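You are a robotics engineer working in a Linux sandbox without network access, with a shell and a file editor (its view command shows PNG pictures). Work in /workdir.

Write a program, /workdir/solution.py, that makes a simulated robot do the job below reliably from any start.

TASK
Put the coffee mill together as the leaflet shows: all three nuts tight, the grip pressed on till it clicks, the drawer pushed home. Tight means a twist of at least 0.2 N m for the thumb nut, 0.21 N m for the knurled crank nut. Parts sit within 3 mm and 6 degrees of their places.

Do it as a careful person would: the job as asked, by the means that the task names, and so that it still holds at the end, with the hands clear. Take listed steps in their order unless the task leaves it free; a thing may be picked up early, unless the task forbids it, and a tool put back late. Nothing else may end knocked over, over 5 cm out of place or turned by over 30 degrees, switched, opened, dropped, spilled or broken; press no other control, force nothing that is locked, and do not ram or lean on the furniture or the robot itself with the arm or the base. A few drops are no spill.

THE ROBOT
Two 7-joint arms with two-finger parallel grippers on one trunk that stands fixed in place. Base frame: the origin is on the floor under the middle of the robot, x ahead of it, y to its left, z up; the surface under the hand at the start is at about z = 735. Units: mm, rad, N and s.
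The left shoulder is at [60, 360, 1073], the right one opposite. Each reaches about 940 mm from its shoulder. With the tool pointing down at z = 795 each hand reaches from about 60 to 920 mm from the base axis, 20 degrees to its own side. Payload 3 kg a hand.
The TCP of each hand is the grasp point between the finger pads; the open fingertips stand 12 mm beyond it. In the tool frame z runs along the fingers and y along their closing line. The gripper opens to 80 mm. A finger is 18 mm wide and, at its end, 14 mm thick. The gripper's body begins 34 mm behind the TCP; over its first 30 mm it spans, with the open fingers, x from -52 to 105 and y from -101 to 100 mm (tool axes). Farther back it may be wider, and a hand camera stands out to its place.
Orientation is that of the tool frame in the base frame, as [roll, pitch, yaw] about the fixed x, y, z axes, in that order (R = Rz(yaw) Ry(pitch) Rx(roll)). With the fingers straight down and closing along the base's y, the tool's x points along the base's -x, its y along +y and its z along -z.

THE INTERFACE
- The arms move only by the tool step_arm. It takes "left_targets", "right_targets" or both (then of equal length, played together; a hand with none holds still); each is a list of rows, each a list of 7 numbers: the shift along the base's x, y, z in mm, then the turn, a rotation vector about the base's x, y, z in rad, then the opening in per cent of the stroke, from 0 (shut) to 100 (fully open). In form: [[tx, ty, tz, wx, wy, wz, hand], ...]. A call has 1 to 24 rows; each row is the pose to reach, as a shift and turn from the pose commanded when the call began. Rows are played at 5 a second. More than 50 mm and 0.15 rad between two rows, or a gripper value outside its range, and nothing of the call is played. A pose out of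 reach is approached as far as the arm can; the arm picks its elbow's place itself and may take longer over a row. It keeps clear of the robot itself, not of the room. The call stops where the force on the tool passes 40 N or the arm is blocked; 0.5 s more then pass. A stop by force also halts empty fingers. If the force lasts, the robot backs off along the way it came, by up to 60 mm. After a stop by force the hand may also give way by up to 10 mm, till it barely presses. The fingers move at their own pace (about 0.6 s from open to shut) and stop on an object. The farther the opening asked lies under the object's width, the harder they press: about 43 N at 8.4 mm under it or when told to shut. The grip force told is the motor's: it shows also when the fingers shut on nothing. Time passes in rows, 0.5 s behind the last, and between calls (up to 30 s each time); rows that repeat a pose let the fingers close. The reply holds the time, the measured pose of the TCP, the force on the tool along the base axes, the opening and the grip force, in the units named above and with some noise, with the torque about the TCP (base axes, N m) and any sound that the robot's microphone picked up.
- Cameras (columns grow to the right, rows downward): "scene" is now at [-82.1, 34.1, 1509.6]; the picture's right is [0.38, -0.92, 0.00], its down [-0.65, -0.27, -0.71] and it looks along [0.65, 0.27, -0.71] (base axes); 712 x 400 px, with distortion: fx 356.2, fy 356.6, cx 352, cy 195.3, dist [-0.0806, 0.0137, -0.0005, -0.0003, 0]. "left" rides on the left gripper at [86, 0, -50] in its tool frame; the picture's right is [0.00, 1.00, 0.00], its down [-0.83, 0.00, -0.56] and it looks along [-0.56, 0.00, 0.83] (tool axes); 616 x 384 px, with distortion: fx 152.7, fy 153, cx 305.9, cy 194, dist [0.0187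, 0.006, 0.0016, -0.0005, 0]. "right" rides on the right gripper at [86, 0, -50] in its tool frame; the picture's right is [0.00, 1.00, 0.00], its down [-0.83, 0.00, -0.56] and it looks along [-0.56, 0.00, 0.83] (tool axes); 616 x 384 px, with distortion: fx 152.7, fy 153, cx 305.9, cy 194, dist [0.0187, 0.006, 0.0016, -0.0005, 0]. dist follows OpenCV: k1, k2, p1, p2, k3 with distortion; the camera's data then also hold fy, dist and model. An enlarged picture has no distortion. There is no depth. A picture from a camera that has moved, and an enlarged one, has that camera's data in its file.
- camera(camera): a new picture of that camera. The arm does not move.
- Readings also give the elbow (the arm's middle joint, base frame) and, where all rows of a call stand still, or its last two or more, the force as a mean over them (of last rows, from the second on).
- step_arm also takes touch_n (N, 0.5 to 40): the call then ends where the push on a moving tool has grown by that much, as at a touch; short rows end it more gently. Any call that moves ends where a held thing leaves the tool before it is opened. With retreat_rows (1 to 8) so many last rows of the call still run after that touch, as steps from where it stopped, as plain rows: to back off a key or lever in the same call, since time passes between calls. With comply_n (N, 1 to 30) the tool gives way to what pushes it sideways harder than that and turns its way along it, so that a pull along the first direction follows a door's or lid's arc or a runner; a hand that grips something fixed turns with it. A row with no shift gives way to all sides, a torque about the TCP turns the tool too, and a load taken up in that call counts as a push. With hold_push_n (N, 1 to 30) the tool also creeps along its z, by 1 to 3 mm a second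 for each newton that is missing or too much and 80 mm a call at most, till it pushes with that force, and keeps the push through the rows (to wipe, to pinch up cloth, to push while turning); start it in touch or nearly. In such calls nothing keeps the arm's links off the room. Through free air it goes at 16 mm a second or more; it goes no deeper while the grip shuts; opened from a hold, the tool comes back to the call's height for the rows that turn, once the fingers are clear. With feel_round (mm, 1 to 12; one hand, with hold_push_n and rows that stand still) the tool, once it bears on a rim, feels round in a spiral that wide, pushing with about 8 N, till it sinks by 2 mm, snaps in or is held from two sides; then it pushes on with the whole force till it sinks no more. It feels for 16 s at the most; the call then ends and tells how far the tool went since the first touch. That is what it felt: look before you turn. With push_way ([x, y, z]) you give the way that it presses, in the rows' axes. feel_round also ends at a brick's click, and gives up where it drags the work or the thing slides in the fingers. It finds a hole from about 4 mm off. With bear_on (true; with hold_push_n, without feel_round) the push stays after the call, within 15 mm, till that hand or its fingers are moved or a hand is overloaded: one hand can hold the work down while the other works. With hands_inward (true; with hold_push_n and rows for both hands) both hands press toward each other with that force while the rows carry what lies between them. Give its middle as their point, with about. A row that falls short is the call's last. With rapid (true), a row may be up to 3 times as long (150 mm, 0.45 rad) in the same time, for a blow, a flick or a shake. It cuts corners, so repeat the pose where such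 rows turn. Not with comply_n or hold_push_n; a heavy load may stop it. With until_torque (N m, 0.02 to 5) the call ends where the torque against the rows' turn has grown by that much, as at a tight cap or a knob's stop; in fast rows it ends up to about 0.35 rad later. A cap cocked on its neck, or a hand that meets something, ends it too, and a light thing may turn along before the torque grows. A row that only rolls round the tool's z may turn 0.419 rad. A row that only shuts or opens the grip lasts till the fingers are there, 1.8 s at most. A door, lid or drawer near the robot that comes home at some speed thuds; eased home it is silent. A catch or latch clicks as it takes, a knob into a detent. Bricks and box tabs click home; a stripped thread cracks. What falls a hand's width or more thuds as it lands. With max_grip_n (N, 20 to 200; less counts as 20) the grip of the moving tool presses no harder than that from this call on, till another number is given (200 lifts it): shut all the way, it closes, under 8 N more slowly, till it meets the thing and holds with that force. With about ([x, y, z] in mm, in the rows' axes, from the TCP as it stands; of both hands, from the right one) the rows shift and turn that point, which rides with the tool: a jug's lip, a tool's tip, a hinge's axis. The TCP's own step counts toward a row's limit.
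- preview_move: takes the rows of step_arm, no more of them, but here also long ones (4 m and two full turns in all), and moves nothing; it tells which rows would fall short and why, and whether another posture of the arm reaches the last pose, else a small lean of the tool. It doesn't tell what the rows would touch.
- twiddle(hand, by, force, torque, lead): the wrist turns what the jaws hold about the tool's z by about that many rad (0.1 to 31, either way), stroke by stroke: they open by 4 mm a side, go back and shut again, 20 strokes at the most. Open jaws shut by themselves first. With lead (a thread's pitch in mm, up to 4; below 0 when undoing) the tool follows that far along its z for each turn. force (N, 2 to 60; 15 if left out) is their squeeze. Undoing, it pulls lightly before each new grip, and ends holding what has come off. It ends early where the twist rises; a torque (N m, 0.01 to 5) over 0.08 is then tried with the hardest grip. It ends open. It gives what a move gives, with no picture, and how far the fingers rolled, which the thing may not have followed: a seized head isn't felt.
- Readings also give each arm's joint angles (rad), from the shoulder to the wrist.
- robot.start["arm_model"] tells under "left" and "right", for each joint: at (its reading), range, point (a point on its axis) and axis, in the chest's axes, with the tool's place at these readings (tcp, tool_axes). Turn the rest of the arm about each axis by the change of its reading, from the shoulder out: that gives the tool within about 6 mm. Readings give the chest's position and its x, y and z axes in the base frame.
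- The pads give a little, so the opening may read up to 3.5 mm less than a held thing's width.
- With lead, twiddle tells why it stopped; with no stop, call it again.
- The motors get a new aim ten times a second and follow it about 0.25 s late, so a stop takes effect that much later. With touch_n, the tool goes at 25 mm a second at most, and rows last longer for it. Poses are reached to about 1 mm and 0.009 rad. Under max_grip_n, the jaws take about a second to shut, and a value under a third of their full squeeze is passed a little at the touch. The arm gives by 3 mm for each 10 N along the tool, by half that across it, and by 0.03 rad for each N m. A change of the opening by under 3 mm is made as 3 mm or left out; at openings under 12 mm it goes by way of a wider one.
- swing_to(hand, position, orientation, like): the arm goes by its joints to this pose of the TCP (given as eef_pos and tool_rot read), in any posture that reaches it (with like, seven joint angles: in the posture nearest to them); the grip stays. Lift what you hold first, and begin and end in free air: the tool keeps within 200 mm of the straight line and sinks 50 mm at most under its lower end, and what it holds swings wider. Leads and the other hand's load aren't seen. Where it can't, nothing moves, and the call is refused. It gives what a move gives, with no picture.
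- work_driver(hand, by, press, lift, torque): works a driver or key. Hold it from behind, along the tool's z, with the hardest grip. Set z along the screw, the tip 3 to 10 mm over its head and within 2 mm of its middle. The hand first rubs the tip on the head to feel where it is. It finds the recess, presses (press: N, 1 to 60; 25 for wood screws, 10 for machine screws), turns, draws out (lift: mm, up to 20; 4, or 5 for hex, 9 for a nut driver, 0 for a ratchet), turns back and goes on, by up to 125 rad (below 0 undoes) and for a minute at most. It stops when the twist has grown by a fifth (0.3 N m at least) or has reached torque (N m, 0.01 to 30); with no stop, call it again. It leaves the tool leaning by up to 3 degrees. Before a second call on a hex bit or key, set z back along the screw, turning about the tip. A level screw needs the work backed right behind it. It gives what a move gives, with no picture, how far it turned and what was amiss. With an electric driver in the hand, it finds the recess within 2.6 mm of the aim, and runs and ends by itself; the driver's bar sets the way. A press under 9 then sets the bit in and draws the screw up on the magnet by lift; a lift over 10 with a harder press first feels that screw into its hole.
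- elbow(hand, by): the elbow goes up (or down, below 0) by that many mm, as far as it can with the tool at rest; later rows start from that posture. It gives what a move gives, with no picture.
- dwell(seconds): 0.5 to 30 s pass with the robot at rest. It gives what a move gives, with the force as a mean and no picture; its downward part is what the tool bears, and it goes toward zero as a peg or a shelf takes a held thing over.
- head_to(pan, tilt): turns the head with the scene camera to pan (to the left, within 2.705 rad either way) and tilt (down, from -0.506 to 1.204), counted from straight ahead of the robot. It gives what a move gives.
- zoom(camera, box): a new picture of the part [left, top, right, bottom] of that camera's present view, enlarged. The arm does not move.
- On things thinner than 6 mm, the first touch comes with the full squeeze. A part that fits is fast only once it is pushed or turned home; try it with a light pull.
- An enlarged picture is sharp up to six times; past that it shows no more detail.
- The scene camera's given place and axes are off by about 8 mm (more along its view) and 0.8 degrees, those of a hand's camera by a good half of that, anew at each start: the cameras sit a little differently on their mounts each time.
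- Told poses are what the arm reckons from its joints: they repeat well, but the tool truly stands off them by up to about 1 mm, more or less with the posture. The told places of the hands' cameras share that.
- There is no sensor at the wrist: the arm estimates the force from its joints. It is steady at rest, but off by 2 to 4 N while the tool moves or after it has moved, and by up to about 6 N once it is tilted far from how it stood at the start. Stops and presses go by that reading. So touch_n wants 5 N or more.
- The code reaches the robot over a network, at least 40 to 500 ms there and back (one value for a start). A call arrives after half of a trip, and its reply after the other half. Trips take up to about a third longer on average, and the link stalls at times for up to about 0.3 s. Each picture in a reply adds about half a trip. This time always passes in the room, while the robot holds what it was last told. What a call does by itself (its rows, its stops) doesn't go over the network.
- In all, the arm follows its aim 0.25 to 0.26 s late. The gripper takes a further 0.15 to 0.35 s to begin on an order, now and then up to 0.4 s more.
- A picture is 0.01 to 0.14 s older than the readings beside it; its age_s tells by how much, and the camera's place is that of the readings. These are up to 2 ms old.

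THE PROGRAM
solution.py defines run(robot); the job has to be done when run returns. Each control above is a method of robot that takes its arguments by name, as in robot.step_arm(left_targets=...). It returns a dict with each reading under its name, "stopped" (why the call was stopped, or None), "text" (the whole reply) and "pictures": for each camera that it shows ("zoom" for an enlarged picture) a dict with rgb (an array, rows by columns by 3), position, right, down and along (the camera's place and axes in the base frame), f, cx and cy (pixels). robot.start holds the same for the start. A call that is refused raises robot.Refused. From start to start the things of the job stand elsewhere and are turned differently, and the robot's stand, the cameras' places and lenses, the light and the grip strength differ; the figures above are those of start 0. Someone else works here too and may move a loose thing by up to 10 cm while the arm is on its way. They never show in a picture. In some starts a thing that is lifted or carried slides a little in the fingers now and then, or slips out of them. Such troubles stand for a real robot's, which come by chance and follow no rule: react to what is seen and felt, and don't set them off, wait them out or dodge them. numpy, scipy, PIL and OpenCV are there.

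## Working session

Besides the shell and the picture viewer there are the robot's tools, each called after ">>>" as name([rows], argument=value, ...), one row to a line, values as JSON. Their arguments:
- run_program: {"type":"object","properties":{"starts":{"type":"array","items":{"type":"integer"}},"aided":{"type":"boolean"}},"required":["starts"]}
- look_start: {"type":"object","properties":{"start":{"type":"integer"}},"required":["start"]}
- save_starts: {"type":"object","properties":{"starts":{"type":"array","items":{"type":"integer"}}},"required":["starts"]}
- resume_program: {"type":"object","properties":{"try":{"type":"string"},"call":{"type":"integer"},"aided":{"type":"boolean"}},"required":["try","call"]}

Start 0 reads:
t: 0.0
left_eef_pos: [440.6, 515.9, 1026.1]
left_tool_rot: [3.142, 0.0, -3.142]
left_wrist_force: [0.0, 0.0, 0.0]
left_wrist_torque: [0.0, 0.0, 0.0]
left_grip_width: 80.0
left_grip_force: 0.1
left_joint angles: [-0.408, -0.356, 0.019, 2.573, 0.009, 0.927, -0.396]
left_elbow: [29.9, 345.0, 1398.2]
right_eef_pos: [408.7, 36.4, 1059.8]
right_tool_rot: [3.141, 0.0, 3.14]
right_wrist_force: [0.0, 0.0, 0.0]
right_wrist_torque: [0.0, 0.0, 0.0]
right_grip_width: 80.0
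right_grip_force: 0.1
right_joint angles: [0.733, -0.047, 0.115, 2.155, 0.005, 1.033, 0.846]
right_elbow: [103.0, -308.0, 1391.9]
chest position: [-0.0, -0.1, 1072.9]
chest axes: [[1.0, 0.0, 0.0], [0.0, 1.0, 0.0], [0.0, 0.0, 1.0]]
head pan, tilt: [0.394, 0.785]
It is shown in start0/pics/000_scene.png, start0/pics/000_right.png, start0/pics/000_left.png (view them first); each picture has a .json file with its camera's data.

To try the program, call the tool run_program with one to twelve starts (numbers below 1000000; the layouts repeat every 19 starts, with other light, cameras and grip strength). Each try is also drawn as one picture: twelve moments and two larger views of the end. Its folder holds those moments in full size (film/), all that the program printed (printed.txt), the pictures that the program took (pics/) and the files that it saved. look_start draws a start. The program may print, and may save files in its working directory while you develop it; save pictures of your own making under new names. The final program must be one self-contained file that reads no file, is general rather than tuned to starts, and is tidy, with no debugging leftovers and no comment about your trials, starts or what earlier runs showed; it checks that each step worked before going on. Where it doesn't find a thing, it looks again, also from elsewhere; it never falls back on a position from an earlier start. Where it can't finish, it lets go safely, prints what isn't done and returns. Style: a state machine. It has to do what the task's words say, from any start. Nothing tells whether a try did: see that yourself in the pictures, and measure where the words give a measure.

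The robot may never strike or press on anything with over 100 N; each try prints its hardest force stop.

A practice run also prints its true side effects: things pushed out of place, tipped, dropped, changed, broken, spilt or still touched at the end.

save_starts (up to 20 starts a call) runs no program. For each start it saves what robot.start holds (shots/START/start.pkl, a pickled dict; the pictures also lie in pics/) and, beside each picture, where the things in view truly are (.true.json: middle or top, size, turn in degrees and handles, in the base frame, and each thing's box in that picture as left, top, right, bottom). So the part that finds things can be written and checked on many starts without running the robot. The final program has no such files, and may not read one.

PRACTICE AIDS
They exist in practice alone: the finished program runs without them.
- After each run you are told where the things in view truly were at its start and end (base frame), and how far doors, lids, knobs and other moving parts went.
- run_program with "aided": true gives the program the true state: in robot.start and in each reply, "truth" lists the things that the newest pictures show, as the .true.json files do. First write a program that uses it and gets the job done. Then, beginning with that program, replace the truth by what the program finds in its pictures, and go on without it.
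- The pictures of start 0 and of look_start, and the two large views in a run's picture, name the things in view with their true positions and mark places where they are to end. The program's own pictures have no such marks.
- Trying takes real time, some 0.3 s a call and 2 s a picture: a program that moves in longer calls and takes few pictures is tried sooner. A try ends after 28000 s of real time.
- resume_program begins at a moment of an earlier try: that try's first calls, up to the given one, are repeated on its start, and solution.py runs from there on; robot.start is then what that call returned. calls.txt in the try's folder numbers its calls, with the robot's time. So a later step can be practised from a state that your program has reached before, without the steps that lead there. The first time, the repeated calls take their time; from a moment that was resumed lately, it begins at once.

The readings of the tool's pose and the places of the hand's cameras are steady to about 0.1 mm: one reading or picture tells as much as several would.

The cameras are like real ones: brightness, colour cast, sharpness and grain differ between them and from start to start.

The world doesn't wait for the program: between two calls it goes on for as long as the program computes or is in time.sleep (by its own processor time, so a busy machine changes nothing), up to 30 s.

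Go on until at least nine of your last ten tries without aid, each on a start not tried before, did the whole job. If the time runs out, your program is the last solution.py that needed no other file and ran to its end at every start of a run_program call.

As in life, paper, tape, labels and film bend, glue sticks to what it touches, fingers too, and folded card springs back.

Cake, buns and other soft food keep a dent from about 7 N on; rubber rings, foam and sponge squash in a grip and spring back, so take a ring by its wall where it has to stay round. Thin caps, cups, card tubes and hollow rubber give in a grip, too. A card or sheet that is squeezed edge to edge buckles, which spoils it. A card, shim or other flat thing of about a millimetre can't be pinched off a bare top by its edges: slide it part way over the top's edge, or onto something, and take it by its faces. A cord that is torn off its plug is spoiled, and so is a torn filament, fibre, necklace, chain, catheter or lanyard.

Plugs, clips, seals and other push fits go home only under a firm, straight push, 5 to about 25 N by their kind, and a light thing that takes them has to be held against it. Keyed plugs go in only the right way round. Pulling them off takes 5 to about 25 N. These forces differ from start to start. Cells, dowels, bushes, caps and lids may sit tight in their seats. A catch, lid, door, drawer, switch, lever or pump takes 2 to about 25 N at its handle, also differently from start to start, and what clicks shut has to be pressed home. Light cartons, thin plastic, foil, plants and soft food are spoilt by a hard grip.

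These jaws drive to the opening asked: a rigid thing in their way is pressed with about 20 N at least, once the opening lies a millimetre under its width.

```bash
cd /workdir; ls -laR . | head -50; cat start0/pics/*.json; nproc; free -g; python3 -c "import cv2,scipy,numpy;print(cv2.__version__,scipy.__version__,numpy.__version__)"; pip list 2>/dev/null
```

```text
.:
total 16
drwxr-xr-x  4 agent agent 4096 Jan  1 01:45 .
drwxr-xr-x 22 root  root  4096 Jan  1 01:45 ..
drwxr-xr-x  2 agent agent 4096 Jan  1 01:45 pics
drwxr-xr-x  3 agent agent 4096 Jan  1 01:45 start0

./pics:
total 8
drwxr-xr-x 2 agent agent 4096 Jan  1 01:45 .
drwxr-xr-x 4 agent agent 4096 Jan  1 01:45 ..

./start0:
total 12
drwxr-xr-x 3 agent agent 4096 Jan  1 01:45 .
drwxr-xr-x 4 agent agent 4096 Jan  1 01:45 ..
drwxr-xr-x 2 agent agent 4096 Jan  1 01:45 pics

./start0/pics:
total 1060
drwxr-xr-x 2 agent agent   4096 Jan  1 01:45 .
drwxr-xr-x 3 agent agent   4096 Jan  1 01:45 ..
-rw-r--r-- 1 agent agent    270 Jan  1  1970 000_left.json
-rw-r--r-- 1 agent agent 273618 Jan  1  1970 000_left.png
-rw-r--r-- 1 agent agent    271 Jan  1  1970 000_right.json
-rw-r--r-- 1 agent agent 383295 Jan  1  1970 000_right.png
-rw-r--r-- 1 agent agent    273 Jan  1  1970 000_scene.json
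-rw-r--r-- 1 agent agent 404962 Jan  1  1970 000_scene.png
{"position": [354.9, 516.3, 1076.7], "right": [0.0013, 1.0, -0.0018], "down": [0.827, -0.0001, 0.5622], "along": [0.5622, -0.0022, -0.827], "f": 152.7, "cx": 305.9, "cy": 194.0, "fy": 153.0, "dist": [0.0187, 0.006, 0.0016, -0.0005, 0], "model": "radial", "age_s": 0.112}{"position": [322.5, 36.2, 1110.6], "right": [0.0031, 1.0, -0.0018], "down": [0.8263, -0.0015, 0.5633], "along": [0.5633, -0.0033, -0.8263], "f": 152.7, "cx": 305.9, "cy": 194.0, "fy": 153.0, "dist": [0.0187, 0.006, 0.0016, -0.0005, 0], "model": "radial", "age_s": 0.111}{"position": [-82.1, 34.1, 1509.6], "right": [0.3847, -0.923, 0.0], "down": [-0.6525, -0.272, -0.7073], "along": [0.6529, 0.2721, -0.7069], "f": 356.2, "cx": 352.0, "cy": 195.3, "fy": 356.6, "dist": [-0.0806, 0.0137, -0.0005, -0.0003, 0], "model": "radial", "age_s": 0.101}2
               total        used        free      shared  buff/cache   available
Mem:               3           0           3           0           0           3
Swap:              0           0           0
4.12.0 1.16.1 2.3.5
```

View /workdir/start0/pics/000_scene.png

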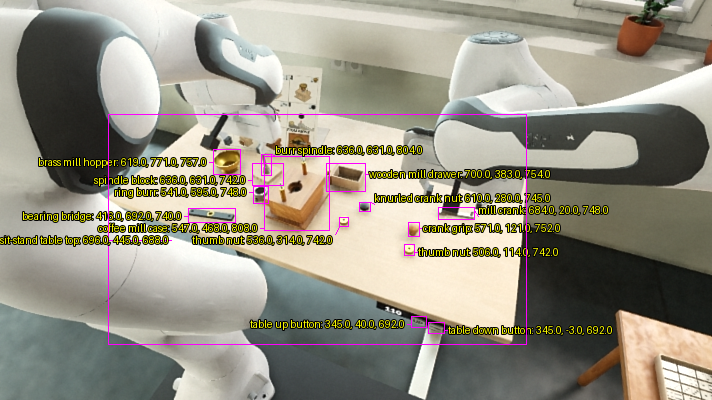

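View /workdir/start0/pics/000_right.png

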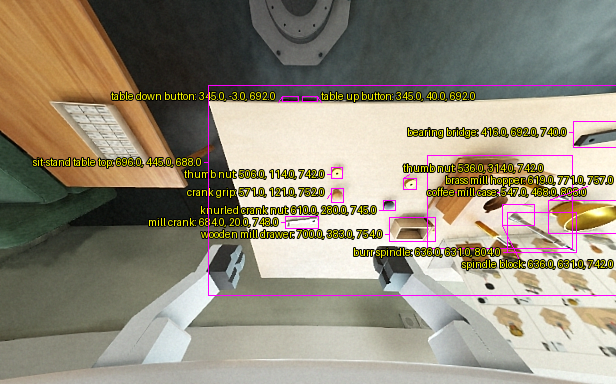

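View /workdir/start0/pics/000_left.png

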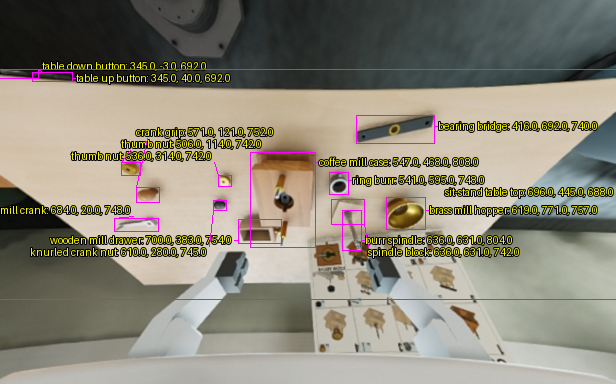

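>>> save_starts(starts=[0,1,2,3,4,5,6,7,8,9,10,11,12,13,14,15,16,17,18])

```text
shots/0: start.pkl, pics/000_scene.true.json, pics/000_right.true.json, pics/000_left.true.json
shots/1: start.pkl, pics/000_scene.true.json, pics/000_right.true.json, pics/000_left.true.json
shots/2: start.pkl, pics/000_scene.true.json, pics/000_right.true.json, pics/000_left.true.json
shots/3: start.pkl, pics/000_scene.true.json, pics/000_right.true.json, pics/000_left.true.json
shots/4: start.pkl, pics/000_scene.true.json, pics/000_right.true.json, pics/000_left.true.json
shots/5: start.pkl, pics/000_scene.true.json, pics/000_right.true.json, pics/000_left.true.json
shots/6: start.pkl, pics/000_scene.true.json, pics/000_right.true.json, pics/000_left.true.json
shots/7: start.pkl, pics/000_scene.true.json, pics/000_right.true.json, pics/000_left.true.json
shots/8: start.pkl, pics/000_scene.true.json, pics/000_right.true.json, pics/000_left.true.json
shots/9: start.pkl, pics/000_scene.true.json, pics/000_right.true.json, pics/000_left.true.json
shots/10: start.pkl, pics/000_scene.true.json, pics/000_right.true.json, pics/000_left.true.json
shots/11: start.pkl, pics/000_scene.true.json, pics/000_right.true.json, pics/000_left.true.json
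shots/12: start.pkl, pics/000_scene.true.json, pics/000_right.true.json, pics/000_left.true.json
shots/13: start.pkl, pics/000_scene.true.json, pics/000_right.true.json, pics/000_left.true.json
shots/14: start.pkl, pics/000_scene.true.json, pics/000_right.true.json, pics/000_left.true.json
shots/15: start.pkl, pics/000_scene.true.json, pics/000_right.true.json, pics/000_left.true.json
shots/16: start.pkl, pics/000_scene.true.json, pics/000_right.true.json, pics/000_left.true.json
shots/17: start.pkl, pics/000_scene.true.json, pics/000_right.true.json, pics/000_left.true.json
shots/18: start.pkl, pics/000_scene.true.json, pics/000_right.true.json, pics/000_left.true.json
```

```bash
cd /workdir; ls -R shots/0; python3 - <<'E'
import json,pickle
for c in ['scene','left']:
    d=json.load(open(f'shots/0/pics/000_{c}.true.json'))
    print(json.dumps(d)[:6000]); print()
s=pickle.load(open('shots/0/start.pkl','rb'))
for k,v in s.items():
    if k=='pictures':
        for c,p in v.items(): print(c,{a:(b if a!='rgb' else b.shape) for a,b in p.items()})
    else: print(k,':',v)
E
```

```text
shots/0:
pics
start.pkl

shots/0/pics:
000_left.json
000_left.png
000_left.true.json
000_right.json
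000_right.png
000_right.true.json
000_scene.json
000_scene.png
000_scene.true.json
{"time_s": 0.0, "things": [{"name": "coffee mill case", "centre": [547.0, 468.0, 808.0], "size": [160.0, 132.0, 147.0], "yaw": 179.0, "tilt": 0, "foot_top_z": [735.0, 882.0], "box": [264, 156, 329, 230]}, {"name": "ring burr", "centre": [541.0, 595.0, 748.0], "size": [56.0, 41.0, 27.0], "yaw": 174.0, "tilt": 0, "foot_top_z": [735.0, 762.0], "box": [253, 186, 268, 203]}, {"name": "burr spindle", "centre": [636.0, 631.0, 804.0], "size": [27.0, 27.0, 126.0], "yaw": -102.0, "tilt": 0, "foot_top_z": [741.0, 867.0], "box": [261, 154, 271, 175]}, {"name": "brass mill hopper", "centre": [619.0, 771.0, 757.0], "size": [88.0, 88.0, 45.0], "yaw": 122.0, "tilt": 0, "foot_top_z": [735.0, 780.0], "box": [213, 149, 240, 174]}, {"name": "bearing bridge", "centre": [416.0, 692.0, 740.0], "size": [142.0, 22.0, 10.0], "yaw": -78.0, "tilt": 0, "foot_top_z": [735.0, 745.0], "box": [188, 208, 235, 222]}, {"name": "mill crank", "centre": [684.0, 20.0, 748.0], "size": [103.0, 22.0, 27.0], "yaw": -81.0, "tilt": 0, "foot_top_z": [735.0, 762.0], "box": [438, 207, 474, 219]}, {"name": "wooden mill drawer", "centre": [700.0, 383.0, 754.0], "size": [67.0, 120.0, 39.0], "yaw": -179.0, "tilt": 0, "foot_top_z": [735.0, 774.0], "box": [326, 163, 365, 191]}, {"name": "thumb nut", "centre": [536.0, 314.0, 742.0], "size": [27.0, 26.0, 15.0], "yaw": 99.0, "tilt": 0, "foot_top_z": [735.0, 750.0], "box": [339, 217, 348, 226]}, {"name": "thumb nut", "centre": [506.0, 114.0, 742.0], "size": [27.0, 26.0, 15.0], "yaw": -45.0, "tilt": 0, "foot_top_z": [735.0, 750.0], "box": [404, 244, 414, 255]}, {"name": "knurled crank nut", "centre": [610.0, 280.0, 745.0], "size": [30.0, 29.0, 20.0], "yaw": -130.0, "tilt": 0, "foot_top_z": [735.0,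 755.0], "box": [359, 202, 370, 211]}, {"name": "crank grip", "centre": [571.0, 121.0, 752.0], "size": [31.0, 31.0, 34.0], "yaw": 9.0, "tilt": 0, "foot_top_z": [735.0, 769.0], "box": [408, 222, 419, 236]}, {"name": "spindle block", "centre": [636.0, 631.0, 742.0], "size": [70.0, 70.0, 14.0], "yaw": -102.0, "tilt": 0, "foot_top_z": [735.0, 749.0], "box": [252, 163, 283, 185]}, {"name": "table up button", "centre": [345.0, 40.0, 692.0], "handles": [[342.0, 40.0, 692.0]], "moves": "slides", "axis": [1.0, 0.0, 0.0], "now": -0.0, "shut_open": [0.0, 2.0], "box": [411, 316, 426, 327]}, {"name": "table down button", "centre": [345.0, -3.0, 692.0], "handles": [[342.0, -3.0, 692.0]], "moves": "slides", "axis": [1.0, 0.0, 0.0], "now": -0.0, "shut_open": [0.0, 2.0], "box": [428, 322, 444, 333]}, {"name": "sit-stand table top", "centre": [696.0, 445.0, 688.0], "moves": "slides", "axis": [0.0, 0.0, 1.0], "now": -0.0, "shut_open": [0.0, 400.0], "box": [108, 114, 526, 344]}]}

{"time_s": 0.0, "things": [{"name": "coffee mill case", "centre": [547.0, 468.0, 808.0], "size": [160.0, 132.0, 147.0], "yaw": 179.0, "tilt": 0, "foot_top_z": [735.0, 882.0], "box": [250, 152, 315, 247]}, {"name": "ring burr", "centre": [541.0, 595.0, 748.0], "size": [56.0, 41.0, 27.0], "yaw": 174.0, "tilt": 0, "foot_top_z": [735.0, 762.0], "box": [329, 172, 348, 194]}, {"name": "burr spindle", "centre": [636.0, 631.0, 804.0], "size": [27.0, 27.0, 126.0], "yaw": -102.0, "tilt": 0, "foot_top_z": [741.0, 867.0], "box": [342, 210, 361, 250]}, {"name": "brass mill hopper", "centre": [619.0, 771.0, 757.0], "size": [88.0, 88.0, 45.0], "yaw": 122.0, "tilt": 0, "foot_top_z": [735.0, 780.0], "box": [386, 197, 425, 229]}, {"name": "bearing bridge", "centre": [416.0, 692.0, 740.0], "size": [142.0, 22.0, 10.0], "yaw": -78.0,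 "tilt": 0, "foot_top_z": [735.0, 745.0], "box": [356, 115, 434, 143]}, {"name": "mill crank", "centre": [684.0, 20.0, 748.0], "size": [103.0, 22.0, 27.0], "yaw": -81.0, "tilt": 0, "foot_top_z": [735.0, 762.0], "box": [114, 218, 158, 231]}, {"name": "wooden mill drawer", "centre": [700.0, 383.0, 754.0], "size": [67.0, 120.0, 39.0], "yaw": -179.0, "tilt": 0, "foot_top_z": [735.0, 774.0], "box": [238, 219, 281, 243]}, {"name": "thumb nut", "centre": [536.0, 314.0, 742.0], "size": [27.0, 26.0, 15.0], "yaw": 99.0, "tilt": 0, "foot_top_z": [735.0, 750.0], "box": [218, 175, 231, 186]}, {"name": "thumb nut", "centre": [506.0, 114.0, 742.0], "size": [27.0, 26.0, 15.0], "yaw": -45.0, "tilt": 0, "foot_top_z": [735.0, 750.0], "box": [121, 162, 140, 175]}, {"name": "knurled crank nut", "centre": [610.0, 280.0, 745.0], "size": [30.0, 29.0, 20.0], "yaw": -130.0, "tilt": 0, "foot_top_z": [735.0, 755.0], "box": [213, 200, 226, 210]}, {"name": "crank grip", "centre": [571.0, 121.0, 752.0], "size": [31.0, 31.0, 34.0], "yaw": 9.0, "tilt": 0, "foot_top_z": [735.0, 769.0], "box": [136, 187, 159, 202]}, {"name": "spindle block", "centre": [636.0, 631.0, 742.0], "size": [70.0, 70.0, 14.0], "yaw": -102.0, "tilt": 0, "foot_top_z": [735.0, 749.0], "box": [331, 199, 364, 224]}, {"name": "table up button", "centre": [345.0, 40.0, 692.0], "handles": [[342.0, 40.0, 692.0]], "moves": "slides", "axis": [1.0, 0.0, 0.0], "now": -0.0, "shut_open": [0.0, 2.0], "box": [32, 72, 72, 81]}, {"name": "table down button", "centre": [345.0, -3.0, 692.0], "handles": [[342.0, -3.0, 692.0]], "moves": "slides", "axis": [1.0, 0.0, 0.0], "now": -0.0, "shut_open": [0.0, 2.0], "box": [-1, 69, 38, 78]}, {"name": "sit-stand table top", "centre": [696.0, 445.0, 688.0], "moves": "slides", "axis": [0.0, 0.0, 1.0], "now": -0.0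, "shut_open": [0.0, 400.0], "box": [-57, 69, 658, 299]}]}

stopped : None
text : t: 0.0
left_eef_pos: [440.6, 515.9, 1026.1]
left_tool_rot: [3.142, 0.0, -3.142]
left_wrist_force: [0.0, 0.0, 0.0]
left_wrist_torque: [0.0, 0.0, 0.0]
left_grip_width: 80.0
left_grip_force: 0.1
left_joint angles: [-0.408, -0.356, 0.019, 2.573, 0.009, 0.927, -0.396]
left_elbow: [29.9, 345.0, 1398.2]
right_eef_pos: [408.7, 36.4, 1059.8]
right_tool_rot: [3.141, 0.0, 3.14]
right_wrist_force: [0.0, 0.0, 0.0]
right_wrist_torque: [0.0, 0.0, 0.0]
right_grip_width: 80.0
right_grip_force: 0.1
right_joint angles: [0.733, -0.047, 0.115, 2.155, 0.005, 1.033, 0.846]
right_elbow: [103.0, -308.0, 1391.9]
chest position: [-0.0, -0.1, 1072.9]
chest axes: [[1.0, 0.0, 0.0], [0.0, 1.0, 0.0], [0.0, 0.0, 1.0]]
head pan, tilt: [0.394, 0.785]
t : 0.0
left_eef_pos : [440.6, 515.9, 1026.1]
left_tool_rot : [3.142, 0.0, -3.142]
left_wrist_force : [0.0, 0.0, 0.0]
left_wrist_torque : [0.0, 0.0, 0.0]
left_grip_width : 80.0
left_grip_force : 0.1
left_joint angles : [-0.408, -0.356, 0.019, 2.573, 0.009, 0.927, -0.396]
left_elbow : [29.9, 345.0, 1398.2]
right_eef_pos : [408.7, 36.4, 1059.8]
right_tool_rot : [3.141, 0.0, 3.14]
right_wrist_force : [0.0, 0.0, 0.0]
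right_wrist_torque : [0.0, 0.0, 0.0]
right_grip_width : 80.0
right_grip_force : 0.1
right_joint angles : [0.733, -0.047, 0.115, 2.155, 0.005, 1.033, 0.846]
right_elbow : [103.0, -308.0, 1391.9]
chest position : [-0.0, -0.1, 1072.9]
chest axes : [[1.0, 0.0, 0.0], [0.0, 1.0, 0.0], [0.0, 0.0, 1.0]]
head pan, tilt : [0.394, 0.785]
scene {'position': array([ -82.1,   34.1, 1509.6]), 'right': array([ 0.3847, -0.923 ,  0.    ]), 'down': array([-0.6525, -0.272 , -0.7073]), 'along': array([ 0.6529,  0.2721, -0.7069]), 'f': 356.2, 'cx': 352.0, 'cy': 195.3, 'fy': 356.6, 'dist': array([-0.0806,  0.0137, -0.0005, -0.0003,  0.    ]), 'model': 'radial', 'age_s': 0.101, 'rgb': (400, 712, 3)}
right {'position': array([ 322.5,   36.2, 1110.6]), 'right': array([ 0.0031,  1.    , -0.0018]), 'down': array([ 0.8263, -0.0015,  0.5633]), 'along': array([ 0.5633, -0.0033, -0.8263]), 'f': 152.7, 'cx': 305.9, 'cy': 194.0, 'fy': 153.0, 'dist': array([ 0.0187,  0.006 ,  0.0016, -0.0005,  0.    ]), 'model': 'radial', 'age_s': 0.111, 'rgb': (384, 616, 3)}
left {'position': array([ 354.9,  516.3, 1076.7]), 'right': array([ 0.0013,  1.    , -0.0018]), 'down': array([ 8.270e-01, -1.000e-04,  5.622e-01]), 'along': array([ 0.5622, -0.0022, -0.827 ]), 'f': 152.7, 'cx': 305.9, 'cy': 194.0, 'fy': 153.0, 'dist': array([ 0.0187,  0.006 ,  0.0016, -0.0005,  0.    ]), 'model': 'radial', 'age_s': 0.112, 'rgb': (384, 616, 3)}
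arm_model : {'left': {'at': [-0.40806, -0.35675, 0.01885, 2.57192, 0.0082, 0.92677, -0.39532], 'range': [[-2.86234, 2.86234], [-1.72788, 1.72788], [-2.86234, 2.86234], [0.10472, 3.03687], [-2.86234, 2.86234], [-0.57596, 3.12414], [-3.64774, 2.07694]], 'point': [[60.0, 360.0, 0.0], [60.0, 360.0, 0.0], [-41.3, 316.2, 296.1], [30.3, 345.4, 324.9], [359.6, 482.1, 160.2], [359.6, 482.1, 160.2], [440.7, 516.0, 53.1]], 'axis': [[0.0, 0.0, -1.0], [-0.3969, 0.9179, 0.0], [0.3206, 0.1386, -0.937], [-0.3806, 0.9247, 0.0066], [-0.7377, -0.3079, 0.6008], [-0.3851, 0.9229, 0.0], [0.0005, 0.0002, 1.0]], 'slides': [False, False, False, False, False, False, False], 'tcp': [440.7, 516.0, -46.9], 'tool_axes': [[-1.0, 0.0, 0.0005], [0.0, 1.0, -0.0002], [-0.0005, -0.0002, -1.0]]}, 'right': {'at': [0.73286, -0.04695, 0.11519, 2.15478, 0.00541, 1.03341, 0.84666], 'range': [[-2.86234, 2.86234], [-1.72788, 1.72788], [-2.86234, 2.86234], [0.10472, 3.03687], [-2.86234, 2.86234], [-0.57596, 3.12414], [-3.64774, 2.07694]], 'point': [[60.0, -360.0, 0.0], [60.0, -360.0, 0.0], [49.0, -369.9, 315.7], [103.5, -308.1, 319.5], [350.1, -29.5, 193.8], [350.1, -29.5, 193.8], [408.6, 36.3, 86.8]], 'axis': [[0.0, 0.0, 1.0], [-0.6691, 0.7432, 0.0], [-0.0349, -0.0314, 0.9989], [-0.75, 0.6615, -0.0054], [0.5703, 0.6424, -0.5119], [-0.7481, 0.6635, -0.0008], [0.0006, -0.0004, -1.0]], 'slides': [False, False, False, False, False, False, False], 'tcp': [408.6, 36.3, -13.2], 'tool_axes': [[-1.0, 0.0015, -0.0006], [0.0015, 1.0, -0.0004], [0.0006, -0.0004, -1.0]]}}
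```

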